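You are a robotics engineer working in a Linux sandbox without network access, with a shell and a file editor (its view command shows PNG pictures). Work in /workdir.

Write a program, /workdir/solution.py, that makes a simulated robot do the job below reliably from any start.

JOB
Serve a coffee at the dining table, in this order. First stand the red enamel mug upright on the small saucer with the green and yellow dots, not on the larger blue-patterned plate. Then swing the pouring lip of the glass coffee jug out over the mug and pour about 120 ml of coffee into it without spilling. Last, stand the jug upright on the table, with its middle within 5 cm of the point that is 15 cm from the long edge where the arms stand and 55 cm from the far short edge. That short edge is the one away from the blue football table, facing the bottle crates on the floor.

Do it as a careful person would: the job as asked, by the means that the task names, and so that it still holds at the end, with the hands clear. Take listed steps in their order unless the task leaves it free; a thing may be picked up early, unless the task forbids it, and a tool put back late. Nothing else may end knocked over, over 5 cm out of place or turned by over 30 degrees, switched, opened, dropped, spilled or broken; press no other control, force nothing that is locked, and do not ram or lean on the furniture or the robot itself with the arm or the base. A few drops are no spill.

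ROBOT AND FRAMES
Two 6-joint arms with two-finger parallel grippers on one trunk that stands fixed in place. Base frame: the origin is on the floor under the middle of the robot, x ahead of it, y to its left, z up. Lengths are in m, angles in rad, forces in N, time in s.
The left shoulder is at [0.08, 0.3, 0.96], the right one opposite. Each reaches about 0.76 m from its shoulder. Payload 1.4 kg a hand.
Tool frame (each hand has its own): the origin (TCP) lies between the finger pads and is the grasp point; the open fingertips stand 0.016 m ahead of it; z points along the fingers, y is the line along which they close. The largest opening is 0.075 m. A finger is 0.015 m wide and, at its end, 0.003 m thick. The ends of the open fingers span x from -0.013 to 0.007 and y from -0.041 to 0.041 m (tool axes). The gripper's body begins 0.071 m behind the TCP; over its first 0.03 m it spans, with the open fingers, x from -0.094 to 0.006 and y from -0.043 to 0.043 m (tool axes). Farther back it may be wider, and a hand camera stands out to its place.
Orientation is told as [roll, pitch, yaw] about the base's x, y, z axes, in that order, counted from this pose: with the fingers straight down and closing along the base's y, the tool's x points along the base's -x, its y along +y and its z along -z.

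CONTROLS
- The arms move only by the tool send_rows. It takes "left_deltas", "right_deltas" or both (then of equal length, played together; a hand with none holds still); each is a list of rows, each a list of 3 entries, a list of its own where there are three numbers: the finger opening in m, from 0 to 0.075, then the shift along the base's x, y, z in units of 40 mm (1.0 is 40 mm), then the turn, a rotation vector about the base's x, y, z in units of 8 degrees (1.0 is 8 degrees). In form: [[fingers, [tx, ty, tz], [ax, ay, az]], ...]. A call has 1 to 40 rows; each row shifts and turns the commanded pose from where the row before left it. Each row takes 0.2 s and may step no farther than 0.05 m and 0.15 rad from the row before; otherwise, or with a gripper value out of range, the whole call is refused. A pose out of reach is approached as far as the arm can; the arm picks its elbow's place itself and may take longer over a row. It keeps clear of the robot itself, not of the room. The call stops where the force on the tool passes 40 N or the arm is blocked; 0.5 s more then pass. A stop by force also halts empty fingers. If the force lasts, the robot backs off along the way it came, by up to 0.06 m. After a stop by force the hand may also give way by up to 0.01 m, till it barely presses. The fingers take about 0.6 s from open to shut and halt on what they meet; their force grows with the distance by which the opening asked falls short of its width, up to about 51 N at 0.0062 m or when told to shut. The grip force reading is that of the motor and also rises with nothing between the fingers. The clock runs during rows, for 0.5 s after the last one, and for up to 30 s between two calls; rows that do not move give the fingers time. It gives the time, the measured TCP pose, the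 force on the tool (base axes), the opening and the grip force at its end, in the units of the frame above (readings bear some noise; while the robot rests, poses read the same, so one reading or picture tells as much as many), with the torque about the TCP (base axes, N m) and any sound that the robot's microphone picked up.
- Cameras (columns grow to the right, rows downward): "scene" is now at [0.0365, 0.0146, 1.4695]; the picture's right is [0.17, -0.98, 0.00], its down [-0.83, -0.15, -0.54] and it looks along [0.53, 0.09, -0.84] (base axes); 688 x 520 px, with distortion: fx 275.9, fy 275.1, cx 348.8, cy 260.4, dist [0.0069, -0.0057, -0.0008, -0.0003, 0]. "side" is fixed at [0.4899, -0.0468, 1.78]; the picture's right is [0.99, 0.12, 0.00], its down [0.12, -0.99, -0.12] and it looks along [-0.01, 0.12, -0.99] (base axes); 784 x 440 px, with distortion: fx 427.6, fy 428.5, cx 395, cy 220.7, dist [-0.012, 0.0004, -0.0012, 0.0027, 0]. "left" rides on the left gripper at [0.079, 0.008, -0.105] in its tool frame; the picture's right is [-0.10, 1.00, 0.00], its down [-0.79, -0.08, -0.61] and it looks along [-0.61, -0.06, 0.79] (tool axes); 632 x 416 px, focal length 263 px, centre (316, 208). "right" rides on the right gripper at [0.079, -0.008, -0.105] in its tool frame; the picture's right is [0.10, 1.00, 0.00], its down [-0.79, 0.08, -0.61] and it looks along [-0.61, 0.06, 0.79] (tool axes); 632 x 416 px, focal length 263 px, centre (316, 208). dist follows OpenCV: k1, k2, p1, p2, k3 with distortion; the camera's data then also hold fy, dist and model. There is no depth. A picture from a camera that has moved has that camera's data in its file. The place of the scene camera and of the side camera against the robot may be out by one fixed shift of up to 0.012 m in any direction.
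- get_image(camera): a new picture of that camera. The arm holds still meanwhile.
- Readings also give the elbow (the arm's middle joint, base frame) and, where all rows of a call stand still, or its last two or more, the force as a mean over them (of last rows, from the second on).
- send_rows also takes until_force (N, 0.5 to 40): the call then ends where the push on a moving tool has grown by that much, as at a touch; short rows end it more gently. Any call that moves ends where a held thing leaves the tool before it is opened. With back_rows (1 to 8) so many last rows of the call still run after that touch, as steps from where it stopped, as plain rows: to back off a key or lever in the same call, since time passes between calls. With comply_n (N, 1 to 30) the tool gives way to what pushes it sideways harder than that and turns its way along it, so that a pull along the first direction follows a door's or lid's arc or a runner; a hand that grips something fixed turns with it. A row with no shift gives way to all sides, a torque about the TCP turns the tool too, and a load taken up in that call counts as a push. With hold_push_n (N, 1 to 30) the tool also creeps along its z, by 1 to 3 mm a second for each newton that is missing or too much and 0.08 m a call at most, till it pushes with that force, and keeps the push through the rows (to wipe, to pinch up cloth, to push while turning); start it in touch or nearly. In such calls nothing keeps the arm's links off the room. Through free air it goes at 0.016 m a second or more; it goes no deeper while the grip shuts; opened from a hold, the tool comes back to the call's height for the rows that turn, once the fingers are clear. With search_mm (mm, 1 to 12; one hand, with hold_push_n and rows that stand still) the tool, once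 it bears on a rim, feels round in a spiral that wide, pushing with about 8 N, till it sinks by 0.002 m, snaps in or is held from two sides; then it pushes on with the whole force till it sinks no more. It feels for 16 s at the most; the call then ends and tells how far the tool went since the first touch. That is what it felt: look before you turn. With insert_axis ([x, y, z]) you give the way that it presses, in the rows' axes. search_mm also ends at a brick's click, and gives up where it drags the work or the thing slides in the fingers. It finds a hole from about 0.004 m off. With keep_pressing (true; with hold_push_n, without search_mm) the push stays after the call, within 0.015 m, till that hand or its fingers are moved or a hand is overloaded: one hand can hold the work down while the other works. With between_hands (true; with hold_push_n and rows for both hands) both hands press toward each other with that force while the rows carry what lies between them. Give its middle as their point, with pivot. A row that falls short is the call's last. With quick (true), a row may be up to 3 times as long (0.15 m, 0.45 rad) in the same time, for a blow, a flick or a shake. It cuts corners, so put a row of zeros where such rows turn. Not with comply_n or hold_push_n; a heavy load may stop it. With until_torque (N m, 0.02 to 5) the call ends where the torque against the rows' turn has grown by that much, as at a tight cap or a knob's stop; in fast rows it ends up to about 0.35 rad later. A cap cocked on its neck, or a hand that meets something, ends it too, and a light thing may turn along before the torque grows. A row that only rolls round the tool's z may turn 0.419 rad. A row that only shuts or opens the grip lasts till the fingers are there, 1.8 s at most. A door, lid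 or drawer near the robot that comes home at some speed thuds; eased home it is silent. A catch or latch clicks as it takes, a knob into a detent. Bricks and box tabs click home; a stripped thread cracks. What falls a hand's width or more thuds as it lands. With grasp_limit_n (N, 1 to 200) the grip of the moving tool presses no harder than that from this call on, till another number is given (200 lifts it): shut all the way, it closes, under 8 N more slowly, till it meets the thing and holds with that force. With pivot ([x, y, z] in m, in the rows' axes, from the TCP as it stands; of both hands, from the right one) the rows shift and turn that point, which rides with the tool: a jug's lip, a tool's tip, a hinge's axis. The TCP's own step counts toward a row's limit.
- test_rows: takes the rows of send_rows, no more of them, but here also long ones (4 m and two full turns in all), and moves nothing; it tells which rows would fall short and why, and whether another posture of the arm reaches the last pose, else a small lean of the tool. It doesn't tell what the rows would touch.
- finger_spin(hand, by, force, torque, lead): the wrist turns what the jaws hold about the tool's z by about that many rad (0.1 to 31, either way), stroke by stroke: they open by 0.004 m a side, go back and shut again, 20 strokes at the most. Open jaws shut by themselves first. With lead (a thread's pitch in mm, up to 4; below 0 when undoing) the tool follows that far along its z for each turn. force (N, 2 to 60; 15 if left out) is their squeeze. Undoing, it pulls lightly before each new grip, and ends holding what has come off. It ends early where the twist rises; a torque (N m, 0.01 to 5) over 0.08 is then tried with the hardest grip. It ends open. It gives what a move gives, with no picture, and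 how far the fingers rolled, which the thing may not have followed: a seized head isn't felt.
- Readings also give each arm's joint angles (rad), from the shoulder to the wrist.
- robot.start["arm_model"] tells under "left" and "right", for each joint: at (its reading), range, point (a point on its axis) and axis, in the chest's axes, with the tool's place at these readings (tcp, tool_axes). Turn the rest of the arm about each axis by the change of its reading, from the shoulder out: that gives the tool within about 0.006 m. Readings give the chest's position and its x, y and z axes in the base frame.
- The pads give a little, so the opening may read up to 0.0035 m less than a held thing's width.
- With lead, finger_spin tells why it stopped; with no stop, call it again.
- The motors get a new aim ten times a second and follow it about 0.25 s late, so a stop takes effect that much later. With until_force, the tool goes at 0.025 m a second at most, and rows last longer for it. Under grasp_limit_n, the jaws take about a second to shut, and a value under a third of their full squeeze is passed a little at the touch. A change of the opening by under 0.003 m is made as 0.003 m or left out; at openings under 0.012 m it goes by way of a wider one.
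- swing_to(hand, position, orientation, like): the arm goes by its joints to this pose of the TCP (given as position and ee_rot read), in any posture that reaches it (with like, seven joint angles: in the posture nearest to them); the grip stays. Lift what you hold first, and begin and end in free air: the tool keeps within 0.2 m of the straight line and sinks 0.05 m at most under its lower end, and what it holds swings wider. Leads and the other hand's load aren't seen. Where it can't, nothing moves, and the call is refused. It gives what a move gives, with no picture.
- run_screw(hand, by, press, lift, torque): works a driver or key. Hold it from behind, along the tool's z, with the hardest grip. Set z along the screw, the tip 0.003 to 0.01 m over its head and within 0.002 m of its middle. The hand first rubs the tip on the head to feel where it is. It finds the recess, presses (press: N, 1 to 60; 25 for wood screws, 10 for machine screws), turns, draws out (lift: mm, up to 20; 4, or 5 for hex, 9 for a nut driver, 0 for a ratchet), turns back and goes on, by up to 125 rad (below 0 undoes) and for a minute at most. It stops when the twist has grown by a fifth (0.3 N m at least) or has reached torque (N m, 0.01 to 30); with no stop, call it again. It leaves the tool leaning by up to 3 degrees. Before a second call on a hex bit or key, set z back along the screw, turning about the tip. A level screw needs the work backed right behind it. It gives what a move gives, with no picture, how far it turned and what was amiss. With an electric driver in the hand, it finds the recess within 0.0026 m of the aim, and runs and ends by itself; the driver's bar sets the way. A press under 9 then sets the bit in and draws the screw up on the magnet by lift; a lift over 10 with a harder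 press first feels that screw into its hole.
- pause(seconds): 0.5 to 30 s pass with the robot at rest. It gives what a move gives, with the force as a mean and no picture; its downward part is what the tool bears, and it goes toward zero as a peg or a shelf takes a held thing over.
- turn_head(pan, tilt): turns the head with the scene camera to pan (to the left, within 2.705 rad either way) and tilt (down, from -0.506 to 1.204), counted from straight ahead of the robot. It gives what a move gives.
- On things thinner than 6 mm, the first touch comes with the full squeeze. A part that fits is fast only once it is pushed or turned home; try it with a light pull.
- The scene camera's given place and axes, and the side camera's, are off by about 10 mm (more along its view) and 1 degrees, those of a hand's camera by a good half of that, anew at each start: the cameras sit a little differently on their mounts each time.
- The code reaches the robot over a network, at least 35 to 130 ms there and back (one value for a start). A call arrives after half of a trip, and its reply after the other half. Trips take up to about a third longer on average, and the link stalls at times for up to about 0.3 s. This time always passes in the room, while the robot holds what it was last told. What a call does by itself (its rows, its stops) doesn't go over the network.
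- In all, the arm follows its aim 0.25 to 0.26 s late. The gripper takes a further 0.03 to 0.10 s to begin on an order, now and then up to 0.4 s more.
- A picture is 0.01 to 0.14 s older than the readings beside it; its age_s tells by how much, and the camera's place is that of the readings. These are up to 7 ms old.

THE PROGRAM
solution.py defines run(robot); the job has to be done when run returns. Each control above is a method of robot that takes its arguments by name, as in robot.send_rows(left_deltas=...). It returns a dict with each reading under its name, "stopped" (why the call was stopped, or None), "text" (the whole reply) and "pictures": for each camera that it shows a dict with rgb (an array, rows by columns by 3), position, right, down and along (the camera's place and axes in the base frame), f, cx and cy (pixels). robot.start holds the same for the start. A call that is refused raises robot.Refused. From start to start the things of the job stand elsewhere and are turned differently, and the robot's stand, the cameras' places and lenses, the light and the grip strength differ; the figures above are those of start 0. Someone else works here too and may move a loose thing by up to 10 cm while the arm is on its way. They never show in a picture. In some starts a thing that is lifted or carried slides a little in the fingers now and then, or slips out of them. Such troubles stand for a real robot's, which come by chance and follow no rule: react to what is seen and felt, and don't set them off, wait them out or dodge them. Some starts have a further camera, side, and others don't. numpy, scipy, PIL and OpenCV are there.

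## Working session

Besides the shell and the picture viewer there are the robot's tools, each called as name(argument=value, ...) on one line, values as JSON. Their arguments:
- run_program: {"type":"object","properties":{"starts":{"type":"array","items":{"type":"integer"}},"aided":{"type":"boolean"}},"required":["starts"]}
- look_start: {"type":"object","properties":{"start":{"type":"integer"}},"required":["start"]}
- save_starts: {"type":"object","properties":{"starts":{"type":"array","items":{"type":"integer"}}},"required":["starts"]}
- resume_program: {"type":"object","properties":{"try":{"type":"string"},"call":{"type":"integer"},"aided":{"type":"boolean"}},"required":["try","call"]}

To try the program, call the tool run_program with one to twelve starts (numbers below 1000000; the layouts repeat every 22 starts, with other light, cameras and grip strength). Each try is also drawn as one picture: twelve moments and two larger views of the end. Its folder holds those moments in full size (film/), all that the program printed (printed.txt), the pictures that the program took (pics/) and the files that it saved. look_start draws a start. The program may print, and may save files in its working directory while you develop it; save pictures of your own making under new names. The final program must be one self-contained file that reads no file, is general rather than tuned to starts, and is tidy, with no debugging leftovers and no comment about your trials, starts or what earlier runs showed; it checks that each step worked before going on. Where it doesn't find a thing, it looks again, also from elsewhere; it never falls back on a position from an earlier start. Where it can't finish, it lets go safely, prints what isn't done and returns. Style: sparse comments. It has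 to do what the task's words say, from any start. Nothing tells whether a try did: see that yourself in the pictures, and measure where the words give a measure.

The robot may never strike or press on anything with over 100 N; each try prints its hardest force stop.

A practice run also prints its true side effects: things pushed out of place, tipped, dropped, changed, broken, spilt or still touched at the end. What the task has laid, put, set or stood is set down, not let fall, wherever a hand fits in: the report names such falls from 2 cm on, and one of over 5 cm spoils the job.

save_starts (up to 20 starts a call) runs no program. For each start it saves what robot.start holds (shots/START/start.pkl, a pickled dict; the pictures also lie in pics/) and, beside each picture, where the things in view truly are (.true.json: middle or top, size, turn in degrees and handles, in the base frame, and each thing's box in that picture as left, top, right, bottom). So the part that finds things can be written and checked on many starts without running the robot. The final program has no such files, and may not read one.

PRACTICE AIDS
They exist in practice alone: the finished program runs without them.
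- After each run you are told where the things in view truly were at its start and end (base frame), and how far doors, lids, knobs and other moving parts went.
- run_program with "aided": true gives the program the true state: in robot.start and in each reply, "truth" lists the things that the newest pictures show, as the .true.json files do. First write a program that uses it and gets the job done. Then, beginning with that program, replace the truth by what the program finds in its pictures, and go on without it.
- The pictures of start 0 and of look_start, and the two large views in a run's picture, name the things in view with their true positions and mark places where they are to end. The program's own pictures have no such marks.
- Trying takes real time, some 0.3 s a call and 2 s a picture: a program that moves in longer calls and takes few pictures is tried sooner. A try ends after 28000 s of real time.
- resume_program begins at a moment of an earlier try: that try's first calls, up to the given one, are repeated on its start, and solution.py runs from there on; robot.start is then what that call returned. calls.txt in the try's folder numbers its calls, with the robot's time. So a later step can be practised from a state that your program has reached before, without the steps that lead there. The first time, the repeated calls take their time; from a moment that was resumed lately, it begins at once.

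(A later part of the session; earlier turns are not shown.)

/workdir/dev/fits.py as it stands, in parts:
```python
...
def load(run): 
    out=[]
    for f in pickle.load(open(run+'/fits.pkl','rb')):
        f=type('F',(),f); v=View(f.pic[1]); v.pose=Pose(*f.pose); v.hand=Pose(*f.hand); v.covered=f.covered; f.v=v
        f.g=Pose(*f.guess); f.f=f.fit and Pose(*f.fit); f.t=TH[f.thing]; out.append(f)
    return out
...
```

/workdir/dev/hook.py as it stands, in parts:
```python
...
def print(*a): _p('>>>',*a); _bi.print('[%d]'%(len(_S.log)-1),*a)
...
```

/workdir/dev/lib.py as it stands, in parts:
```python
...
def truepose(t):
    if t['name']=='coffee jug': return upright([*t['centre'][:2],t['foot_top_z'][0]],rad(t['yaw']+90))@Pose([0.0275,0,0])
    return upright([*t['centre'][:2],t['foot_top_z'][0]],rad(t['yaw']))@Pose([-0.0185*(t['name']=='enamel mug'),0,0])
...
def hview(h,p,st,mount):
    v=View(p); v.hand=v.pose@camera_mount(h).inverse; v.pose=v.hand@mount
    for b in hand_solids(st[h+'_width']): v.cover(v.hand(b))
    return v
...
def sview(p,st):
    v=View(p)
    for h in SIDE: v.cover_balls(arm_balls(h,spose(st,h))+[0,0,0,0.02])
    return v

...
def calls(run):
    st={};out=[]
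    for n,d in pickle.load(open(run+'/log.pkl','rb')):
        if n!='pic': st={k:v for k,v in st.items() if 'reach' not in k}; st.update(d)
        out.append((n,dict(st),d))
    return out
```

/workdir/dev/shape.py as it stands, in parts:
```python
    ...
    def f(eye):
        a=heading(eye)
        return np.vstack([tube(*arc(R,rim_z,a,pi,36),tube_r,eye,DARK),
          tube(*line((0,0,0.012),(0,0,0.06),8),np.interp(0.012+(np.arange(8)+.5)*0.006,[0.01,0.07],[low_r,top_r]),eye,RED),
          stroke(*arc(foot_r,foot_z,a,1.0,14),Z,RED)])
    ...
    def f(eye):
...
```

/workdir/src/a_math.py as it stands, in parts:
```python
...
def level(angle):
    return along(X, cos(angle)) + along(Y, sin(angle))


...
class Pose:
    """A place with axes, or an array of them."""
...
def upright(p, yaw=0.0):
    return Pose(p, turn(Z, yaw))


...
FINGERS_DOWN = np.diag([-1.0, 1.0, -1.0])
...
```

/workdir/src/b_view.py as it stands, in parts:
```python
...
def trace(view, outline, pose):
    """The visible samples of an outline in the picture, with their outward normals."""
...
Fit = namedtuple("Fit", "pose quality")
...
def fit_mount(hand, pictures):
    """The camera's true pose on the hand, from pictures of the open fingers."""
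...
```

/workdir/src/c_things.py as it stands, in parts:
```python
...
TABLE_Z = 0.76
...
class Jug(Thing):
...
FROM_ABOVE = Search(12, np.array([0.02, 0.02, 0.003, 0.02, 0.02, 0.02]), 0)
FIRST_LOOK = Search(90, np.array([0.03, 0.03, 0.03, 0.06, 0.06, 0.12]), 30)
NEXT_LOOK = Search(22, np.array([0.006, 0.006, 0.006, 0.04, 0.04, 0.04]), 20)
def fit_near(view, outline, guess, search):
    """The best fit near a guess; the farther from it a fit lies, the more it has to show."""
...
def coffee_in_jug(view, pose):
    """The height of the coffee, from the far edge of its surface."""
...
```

View /workdir/v/a.png

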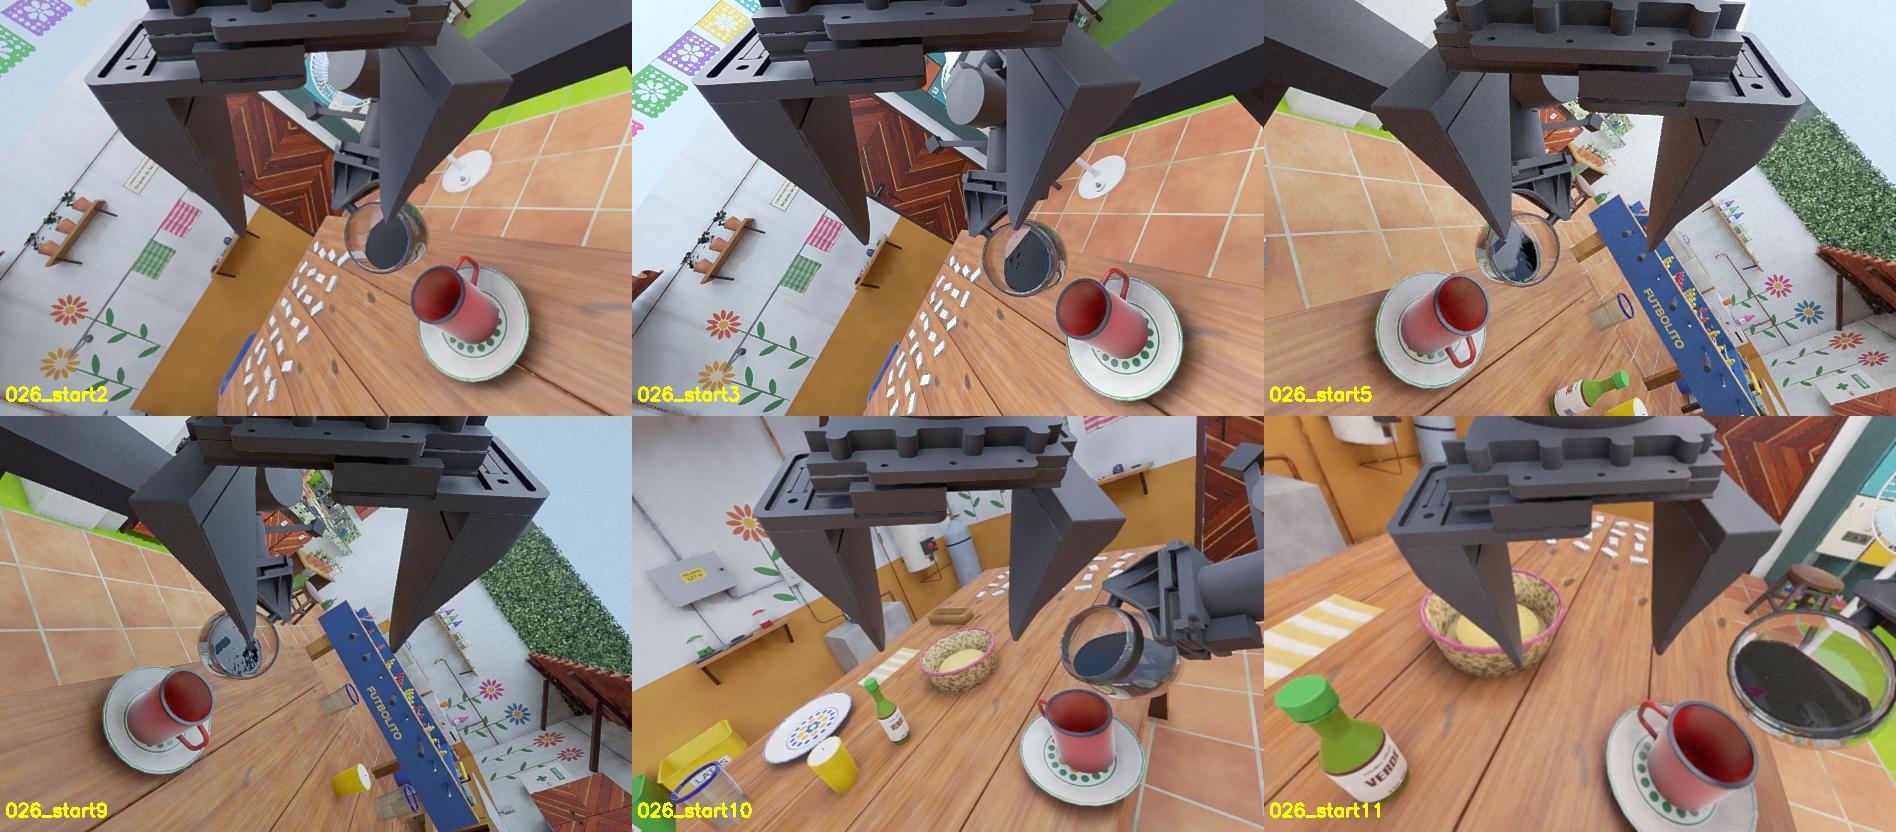

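```bash
cd /workdir && cat dev/lib.py | head -60; cat > dev/t_tilt.py <<'E'
import glob,pickle,re,sys
exec(''.join(open(f).read() for f in sorted(glob.glob('src/[a-e]_*.py'))))
np.set_printoptions(precision=1,suppress=True,linewidth=200)
def pose(r,h): return Pose(r[h+'_position'],Rotation.from_euler('xyz',r[h+'_ee_rot']).as_matrix()@FINGERS_DOWN)
def last(L,i,key):
    while key not in L[i][1]: i-=1
    return L[i][1]
def jugt(L,i):
    while True:
        for t in L[i][1].get('truth') or []:
            if t['name']=='coffee jug': return t
        i-=1
for r in sorted(glob.glob('runs/02[56]_*')):
    L=pickle.load(open(r+'/log.pkl','rb')); T=open(r+'/trace.txt').read().split('\n'); out=[]
    for l in T:
        m=re.match(r'\[(\d+) \d+s\] took jug (\w+)',l)
        if m and not out: g,h=int(m.group(1)),m.group(2)
        m=re.match(r'\[(\d+) \d+s\]   lip q(\S+) .* tilt (\S+) guess .* true .* tilt (\d+)',l)
        if m:
            i=int(m.group(1)); a,b=pose(last(L,g,h+'_position'),h),pose(last(L,i,h+'_position'),h)
            est=np.degrees(np.arccos((b.R@a.R.T)[2,2])); tr=int(m.group(4))
            out.append('%d:%+.1f/%+.1f(q%s)'%(tr,tr-est,tr-float(m.group(3)),m.group(2)))
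        if ' dose ' in l: out.append('|')
    print(r[5:],h,' '.join(out))
E
python dev/t_tilt.py
```

```text
import sys,time,pickle,json,glob; sys.path.insert(0,'dev')
exec(open('src/a_math.py').read()+open('src/b_view.py').read()+open('src/c_things.py').read())
np.set_printoptions(precision=4,suppress=True,linewidth=200)
_s=open('dev/shape.py').read(); exec(_s[_s.index('def mug(m)'):_s.index('def bundle')])
JM=[0.0502,0.0863,0.1013,0.0072,0.0945,0.1019,0.025,0.0457,0.003,0.0559,0.0511,0.1011,0.0071]
MM=[0.0022,0.0397,0.0368,0.0376,0.002,0.0783,0.0394]
def mount_of(s,h): return fit_mount(h,[pickle.load(open(f'shots/{s}/start.pkl','rb'))['pictures'][h]]).pose
def truepose(t):
    if t['name']=='coffee jug': return upright([*t['centre'][:2],t['foot_top_z'][0]],rad(t['yaw']+90))@Pose([0.0275,0,0])
    return upright([*t['centre'][:2],t['foot_top_z'][0]],rad(t['yaw']))@Pose([-0.0185*(t['name']=='enamel mug'),0,0])
def pics(run,cam=None):
    st={};T={};out=[]
    for n,d in pickle.load(open(run+'/log.pkl','rb')):
        for t in d.get('truth') or []: T[t['name']]=t
        if n=='pic':
            c=d['args']['camera'] if 'args' in d else list(d['pictures'])[0]
            if cam in (None,c): out.append((c,d['pictures'][c],dict(st),dict(T)))
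        else: st.update(d)
    return out
def hview(h,p,st,mount):
    v=View(p); v.hand=v.pose@camera_mount(h).inverse; v.pose=v.hand@mount
    for b in hand_solids(st[h+'_width']): v.cover(v.hand(b))
    return v
def overlay(v,items,k=2):
    im=cv2.resize(np.ascontiguousarray(v.rgb.clip(0,255).astype('u1')[:,:,::-1]),None,fx=k,fy=k,interpolation=cv2.INTER_CUBIC)
    for px,col in items:
        for q in px: cv2.circle(im,tuple(np.rint(((np.clip(q,-999,2000)+.5)*k-.5)*16).astype(int)),20,col,-1,cv2.LINE_AA,4)
    return np.ascontiguousarray(im[::-1,::-1])

def spose(st,h): return Pose(st[h+'_position'],Rotation.from_euler("xyz",st[h+"_ee_rot"]).as_matrix()@FINGERS_DOWN)
def sview(p,st):
    v=View(p)
    for h in SIDE: v.cover_balls(arm_balls(h,spose(st,h))+[0,0,0,0.02])
    return v

def the_things(): return Mug(),Saucer(),Jug()
def calls(run):
    st={};out=[]
    for n,d in pickle.load(open(run+'/log.pkl','rb')):
        if n!='pic': st={k:v for k,v in st.items() if 'reach' not in k}; st.update(d)
        out.append((n,dict(st),d))
    return out
025_start0 right 26:+1.1/+1.1(q0.56) 39:+1.0/-2.0(q0.35) 40:+1.3/-1.7(q0.44) | 40:+1.2/-3.8(q0.47) 44:+0.7/-8.0(q0.39) |
025_start1 right 29:+5.7/+0.8(q0.63) 47:+5.7/-0.4(q0.58) 46:+4.7/-1.1(q0.59) | 47:+5.4/+0.1(q0.60) 52:+5.4/-0.2(q0.61) | 52:+4.9/-1.5(q0.60) 54:+4.5/-0.4(q0.60) 54:+5.0/+0.2(q0.66) 54:+4.9/-0.1(q0.65) |
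025_start4 left 27:+2.4/+0.8(q0.65) 41:+2.0/-0.2(q0.59) 41:+2.1/-2.3(q0.56) 42:+2.6/-2.5(q0.55) | 42:+2.7/-2.6(q0.57) 46:+1.9/-5.0(q0.58) 47:+1.9/-4.6(q0.58) |
026_start10 right 24:+0.9/+0.2(q0.76) 46:+0.4/-1.4(q0.65) | 47:+0.5/-0.7(q0.63) 52:+0.5/-0.4(q0.66) 51:+0.3/-0.4(q0.67) | 49:-1.3/-2.0(q0.63) 53:-1.5/-1.3(q0.65) 53:-1.5/-0.6(q0.65) 53:-1.3/-0.9(q0.67) |
026_start11 right 26:+2.7/+0.7(q0.58) 51:+2.1/-0.6(q0.44) |
026_start12 right 
026_start2 right 25:+1.5/+1.5(q0.62) 46:+1.1/+2.3(q0.47) 49:+1.6/+2.5(q0.56) | 48:+1.0/+3.0(q0.54) 52:+1.0/+1.7(q0.61) 53:+1.2/+0.7(q0.63) |
026_start3 right 24:+1.0/+0.6(q0.69) 48:+1.8/+0.9(q0.49) 47:+0.9/+3.0(q0.51) | 48:+1.5/+4.2(q0.53) 54:+1.2/+2.3(q0.58) |
026_start5 left 24:-0.3/-1.6(q0.63) 42:-0.3/+1.4(q0.50) 45:-1.1/+2.0(q0.49) 46:-0.7/+2.7(q0.51) |
026_start6 right 24:+0.5/-0.6(q0.70) 43:+0.4/-0.9(q0.60) | 43:+0.3/-0.3(q0.56) 48:+0.1/-1.6(q0.59) |
026_start7 right 25:+1.1/+0.4(q0.70) 44:+1.0/+0.4(q0.61) 45:+1.3/+0.5(q0.63) | 45:+0.5/-0.1(q0.61) 50:+0.9/-0.6(q0.61) |
026_start8 right 26:+1.3/-2.2(q0.71) 44:+1.8/-1.9(q0.57) 44:+1.4/-1.9(q0.63) 45:+1.6/+0.4(q0.60) | 45:+1.2/-0.2(q0.66) 53:+1.8/+1.3(q0.67) |
026_start9 left 25:+0.8/+0.2(q0.68) 42:-0.1/+0.6(q0.50) 44:+0.2/+2.1(q0.51) 45:+0.5/+3.2(q0.50) 46:-0.0/+2.9(q0.56) |
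```

```bash
cd /workdir && cat > dev/t_level.py <<'E'
import re
exec(open('dev/lib.py').read())
A={0:56.2,1:61.8,4:57.9,10:62.1,11:61.8,2:62.6,3:63.5,5:59.1,6:58.3,7:59.9,8:62.4,9:58.0}
data=[]
for r in sorted(glob.glob('runs/02[56]_*')):
    s=int(r.split('start')[1])
    if s not in A: continue
    C=calls(r); T=open(r+'/trace.txt').read().split('\n')
    end=[i for i,l in enumerate(T) if ' dose ' in l][0]
    tk=[i for i,l in enumerate(T[:end]) if 'took jug' in l][-1]; h=T[tk].split()[4]
    num=lambda l:int(l[1:].split()[0])
    P=[d['pictures'][h] for n,st,d in C if n=='pic' and h in d['pictures']][:3]; mount=fit_mount(h,P).pose
    def tr(i):
        while True:
            for t in C[i][2].get('truth') or []:
                if t['name']=='coffee jug': return truepose(t)
            i-=1
    hv=[]; g=None
    for l in T[tk-5:tk-2]:
        i=num(l); v=hview(h,C[i][2]['pictures'][h],C[i][1],mount)
        f=fit_near(v,Jug().outline,g or tr(i),NEXT_LOOK if g else FIRST_LOOK); g=f.pose; hv.append((v,f))
    sv=[]
    for l in T[:end]:
        if ' survey ' in l:
            i=num(l); v=sview(C[i][2]['pictures']['scene'],C[i][1]); f=fit_near(v,jug_body,tr(i),FROM_ABOVE); sv.append((v,Fit(on:=upright([*f.pose.p[:2],TABLE_Z],f.pose.yaw),f.quality),f.pose))
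    data.append((s,A[s],hv,sv))
    print(s,A[s],'hand',[(round(1e3*coffee_in_jug(v,f.pose),1),round(f.quality,2)) for v,f in hv],'scene',[round(1e3*coffee_in_jug(v,p),1) for v,f,p in sv],flush=True)
pickle.dump(data,open('/tmp/level.pkl','wb'))
E
python dev/t_level.py 2>&1 | sed 's/np.float64//g'
```

```text
0 56.2 hand [((50.9), (0.65)), ((50.5), (0.56)), ((51.1), (0.53))] scene [(51.5), (51.6)]
1 61.8 hand [((21.1), (0.48)), ((26.7), (0.52)), ((20.3), (0.51))] scene [(44.1), (44.2), (43.4)]
4 57.9 hand [((48.5), (0.6)), ((49.0), (0.54)), ((59.9), (0.54))] scene [(48.9), (48.8), (48.6)]
10 62.1 hand [((41.4), (0.54)), ((54.4), (0.55)), ((64.1), (0.52))] scene [(43.7), (43.9), (42.8), (42.9), (42.5), (43.5)]
11 61.8 hand [((44.7), (0.65)), ((44.6), (0.56)), ((44.7), (0.53))] scene [(44.6), (44.5), (44.5), (44.6)]
2 62.6 hand [((43.4), (0.53)), ((52.5), (0.56)), ((63.0), (0.55))] scene [(44.5), (44.5), (44.6)]
3 63.5 hand [((40.8), (0.63)), ((41.3), (0.56)), ((20.6), (0.54))] scene [(43.8), (43.8), (42.0)]
5 59.1 hand [((44.5), (0.71)), ((44.8), (0.61)), ((42.3), (0.52))] scene [(45.1), (45.2), (45.1)]
6 58.3 hand [((21.1), (0.55)), ((61.7), (0.49)), ((58.9), (0.4))] scene [(46.4), (46.4), (45.9), (45.7)]
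7 59.9 hand [((45.8), (0.6)), ((46.9), (0.54)), ((20.1), (0.48))] scene [(46.4), (46.3), (47.5)]
8 62.4 hand [((42.4), (0.59)), ((60.7), (0.6)), ((62.4), (0.59))] scene [(44.6), (44.6), (44.9)]
9 58.0 hand [((54.0), (0.62)), ((46.9), (0.56)), ((47.2), (0.55))] scene [(48.0), (48.0), (47.8), (48.3)]
```

```bash
cd /workdir && cat dev/sub.py; grep -E "survey|plan|shift|>>>" runs/026_start12/trace.txt | head -24 | cut -c1-200; cp -r src old/src2; time python dev/t_job.py 2>&1 | cut -c1-150 | head -150
```

```text
def sub(p,*pairs):
    p='/workdir/'+p; s=open(p).read()
    for a,b in pairs:
        assert s.count(a)==1,(p,a,s.count(a)); s=s.replace(a,b)
    open(p,'w').write(s)
def cut(p,a,b,new):
    p='/workdir/'+p; s=open(p).read(); i=s.index(a); j=s.index(b,i+1) if b else len(s)
    open(p,'w').write(s[:i]+new+s[j:])
[11 10s] survey mug(0.590 0.361 0.760 y-111 t0) saucer(0.545 0.069 0.760 y0 t0) jug(0.712 -0.194 0.760 y-3 t0) goal [ 0.58  -0.304] onset 57.6
[11 10s] shift mug left cost 0.4 dip 58 head 6 -> (0.545 0.069 0.768 y-171 t0) True
[13 16s] >>> the mug is not where it was expected
[16 21s] survey mug(0.623 0.270 0.760 y-111 t0) saucer(0.544 0.069 0.760 y0 t0) jug(0.712 -0.194 0.760 y-3 t0) goal [ 0.58  -0.304] onset 57.6
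[16 21s] shift mug left cost 0.5 dip 50 head -23 -> (0.544 0.069 0.768 y-156 t0) True
[47 70s] survey mug(0.550 0.067 0.768 y-153 t0) saucer(0.542 0.069 0.760 y0 t0) jug(0.712 -0.194 0.760 y-3 t0) goal [ 0.58  -0.304] onset 57.6
[47 70s] plan right cost 1.4 az 60 dip 0
[47 70s] shift jug right cost 2.7 dip 41 head -4 -> (0.682 -0.194 0.760 y30 t0) True
[65 102s] survey mug(0.550 0.067 0.768 y-156 t0) saucer(0.542 0.068 0.760 y0 t0) jug(0.672 -0.195 0.760 y39 t0) goal [ 0.58  -0.304] onset 57.6
[65 102s] plan right cost 1.5 az 60 dip 0
[65 102s] shift jug right cost 0.9 dip 41 head 30 -> (0.672 -0.155 0.760 y30 t0) True
[84 134s] survey mug(0.549 0.067 0.768 y-153 t0) saucer(0.542 0.069 0.760 y0 t0) jug(0.673 -0.149 0.760 y21 t0) goal [ 0.58  -0.304] onset 57.6
[84 134s] plan right cost 1.4 az 60 dip 0
[84 134s] shift jug right cost 0.7 dip 41 head 12 -> (0.673 -0.149 0.760 y30 t0) True
[105 168s] survey mug(0.550 0.067 0.768 y-153 t0) saucer(0.542 0.069 0.760 y0 t0) jug(0.660 -0.144 0.760 y24 t0) goal [ 0.58  -0.304] onset 57.6
[105 168s] plan right cost 1.4 az 60 dip 0
[129 215s] >>> the jug is not where it was expected
[139 230s] >>> the mug is not to be seen standing on the table
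[149 240s] >>> the mug is not to be seen standing on the table
[159 250s] >>> the mug is not to be seen standing on the table
[169 260s] >>> the mug is not to be seen standing on the table
[179 271s] >>> the mug is not to be seen standing on the table
[189 281s] >>> the mug is not to be seen standing on the table
[189 281s] >>> Not done: the coffee is not poured
== 10 mug (0.63 0.31 -30) sau (0.54 0.09 0) jug (0.56 -0.19 162)
  shift mug left cost 0.2 dip 50 head -28 -> (0.54 0.09 -15) True 0.9s
  shift jug right cost 1.8 dip 48 head -3 -> (0.62 -0.19 120) True 1.7s
  carry right from (0.62 -0.19 120) 0.05 to (0.49 0.01 60) slack 0.33 0.7s
  pour right cost 3.6 az 60 dip 0 watch 1.1 at 117 el 47 d 0.41
  carry right from (0.49 0.01 60) 0.14 to (0.64 -0.30 10) slack 0.27 1.0s
== 11 mug (0.47 0.28 -18) sau (0.43 0.09 0) jug (0.61 -0.19 -129)
  shift mug left cost 0.3 dip 50 head -16 -> (0.43 0.09 42) True 0.9s
  shift jug right cost 4.6 dip 41 head 60 -> (0.63 -0.17 122) False 0.9s
  shift jug right cost 0.6 dip 48 head 37 -> (0.63 -0.17 110) True 1.0s
  carry right from (0.63 -0.17 110) 0.05 to (0.41 -0.01 78) slack 0.32 0.1s
  pour right cost 0.6 az 78 dip 14 watch 0.9 at 100 el 47 d 0.30
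  carry right from (0.41 -0.01 78) 0.14 to (0.67 -0.12 80) slack 0.59 0.4s
== 13 mug (0.51 0.32 126) sau (0.52 -0.01 0) jug (0.51 -0.31 120)
  shift mug left cost 0.3 dip 50 head -62 -> (0.52 -0.01 171) True 0.8s
  shift jug right cost 0.8 dip 48 head -65 -> (0.51 -0.31 90) True 1.3s
  carry right from (0.51 -0.31 90) 0.05 to (0.48 -0.10 66) slack 0.33 0.5s
  pour right cost 1.0 az 66 dip 14 watch 1.3 at 106 el 47 d 0.41
  carry right from (0.48 -0.10 66) 0.14 to (0.57 -0.36 70) slack 0.35 0.7s
== 17 mug (0.62 0.18 -135) sau (0.54 -0.02 0) jug (0.50 -0.27 -165)
  shift mug left cost 0.2 dip 50 head 23 -> (0.54 -0.02 -165) True 0.6s
  shift jug right cost 2.3 dip 48 head 0 -> (0.53 -0.23 110) True 0.9s
  carry right from (0.53 -0.23 110) 0.05 to (0.50 -0.10 60) slack 0.30 0.3s
  pour right cost 1.2 az 60 dip 7 watch 1.4 at 96 el 47 d 0.41
  carry right from (0.50 -0.10 60) 0.14 to (0.60 -0.35 90) slack 0.36 0.5s
== 19 mug (0.59 0.17 -99) sau (0.46 -0.15 0) jug (0.58 -0.43 87)
  shift mug left cost 0.4 dip 50 head 39 -> (0.46 -0.15 -174) True 0.8s
  carry right from (0.58 -0.43 87) 0.05 to (0.41 -0.23 60) slack 0.25 0.3s
  pour right cost 0.8 az 60 dip 14 watch 1.1 at 82 el 47 d 0.41
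  carry right from (0.41 -0.23 60) 0.14 to (0.54 -0.50 60) slack 0.29 0.5s
== 2 mug (0.54 0.26 -174) sau (0.58 -0.09 0) jug (0.69 -0.27 0)
  shift mug left cost 0.1 dip 42 head -16 -> (0.58 -0.09 -174) True 0.8s
  shift jug right cost 1.0 dip 41 head 1 -> (0.69 -0.27 30) True 1.3s
  carry right from (0.69 -0.27 30) 0.05 to (0.53 -0.17 60) slack 0.49 0.6s
  pour right cost 1.7 az 60 dip 14 watch 1.9 at 83 el 47 d 0.41
  carry right from (0.53 -0.17 60) 0.14 to (0.59 -0.31 70) slack 0.34 0.8s
== 20 mug (0.52 -0.02 0) sau (0.50 -0.18 0) jug (0.48 -0.49 -99)
  shift mug right cost 0.0 dip 50 head 2 -> (0.50 -0.18 0) True 0.8s
  shift jug right cost 2.2 dip 48 head -104 -> (0.48 -0.49 -20) True 1.9s
  carry right from (0.48 -0.49 -20) 0.05 to (0.45 -0.26 54) slack 0.27 0.9s
  pour right cost 1.5 az 54 dip 14 watch 1.8 at 73 el 47 d 0.41
  carry right from (0.45 -0.26 54) 0.14 to (0.55 -0.38 70) slack 0.31 1.1s
== 3 mug (0.68 0.27 141) sau (0.55 -0.03 0) jug (0.51 -0.27 -63)
  shift mug left cost 0.2 dip 50 head -37 -> (0.55 -0.03 156) True 0.8s
  shift jug right cost 1.8 dip 48 head -58 -> (0.51 -0.27 10) True 1.2s
  carry right from (0.51 -0.27 10) 0.05 to (0.51 -0.12 66) slack 0.30 0.5s
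  pour right cost 1.5 az 66 dip 14 watch 1.8 at 86 el 47 d 0.41
  carry right from (0.51 -0.12 66) 0.14 to (0.59 -0.29 70) slack 0.33 0.7s
== 4 mug (0.63 0.45 -60) sau (0.53 0.20 0) jug (0.66 -0.08 168)
  shift mug left cost 0.3 dip 58 head 27 -> (0.53 0.20 -15) True 0.9s
  shift jug right cost 6.1 dip 41 head -23 -> (0.66 -0.11 -135) False 1.4s
  shift jug right cost 1.5 dip 41 head -26 -> (0.66 -0.11 -80) True 1.6s
  carry left from (0.66 -0.11 -80) 0.05 to (0.46 0.25 -36) slack 0.30 0.7s
  pour left cost 4.9 az -36 dip 0 watch 2.4 at -83 el 47 d 0.41
  carry left from (0.46 0.25 -36) 0.14 to (0.59 -0.16 -60) slack 0.22 1.0s
== 5 mug (0.52 0.32 -48) sau (0.55 0.12 0) jug (0.60 -0.14 144)
  shift mug left cost 0.3 dip 50 head -46 -> (0.55 0.12 -3) True 0.8s
  shift jug right cost 2.7 dip 41 head -25 -> (0.60 -0.18 -120) True 1.4s
  carry left from (0.60 -0.18 -120) 0.05 to (0.51 0.20 -60) slack 0.22 0.7s
  pour left cost 4.3 az -60 dip 14 watch 1.8 at -80 el 47 d 0.41
  carry left from (0.51 0.20 -60) 0.14 to (0.61 -0.22 -100) slack 0.13 0.9s
== 6 mug (0.61 0.31 24) sau (0.52 0.09 0) jug (0.54 -0.20 -123)
  shift mug left cost 0.1 dip 50 head 26 -> (0.52 0.09 9) True 0.9s
  shift jug right cost 3.3 dip 48 head 72 -> (0.60 -0.12 130) True 1.0s
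  carry right from (0.60 -0.12 130) 0.05 to (0.48 0.01 60) slack 0.33 0.1s
  pour right cost 1.4 az 60 dip 0 watch 1.1 at 105 el 47 d 0.41
  carry right from (0.48 0.01 60) 0.14 to (0.58 -0.25 120) slack 0.26 0.4s
== 9 mug (0.59 0.40 51) sau (0.58 0.11 0) jug (0.67 -0.13 138)
  shift mug left cost 0.3 dip 50 head 53 -> (0.58 0.11 6) True 0.8s
  shift jug right cost 7.0 dip 41 head -23 -> (0.63 -0.18 -149) False 1.5s
  shift jug right cost 1.5 dip 48 head -34 -> (0.63 -0.18 -90) True 1.3s
  carry left from (0.63 -0.18 -90) 0.05 to (0.51 0.17 -42) slack 0.26 0.5s
  pour left cost 4.8 az -42 dip 0 watch 2.3 at -82 el 47 d 0.41
  carry left from (0.51 0.17 -42) 0.14 to (0.66 -0.13 -70) slack 0.18 0.7s
== 0 mug (0.48 0.27 -42) sau (0.52 0.03 0) jug (0.70 -0.16 33)
  shift mug left cost 0.5 dip 58 head -55 -> (0.52 0.03 33) True 0.8s
  carry right from (0.70 -0.16 33) 0.05 to (0.49 -0.06 72) slack 0.51 0.2s
  pour right cost 0.8 az 72 dip 14 watch 1.1 at 109 el 47 d 0.41
  carry right from (0.49 -0.06 72) 0.14 to (0.76 -0.13 70) slack 0.38 0.4s
real	0m56.449s
user	0m50.831s
sys	0m5.466s
```

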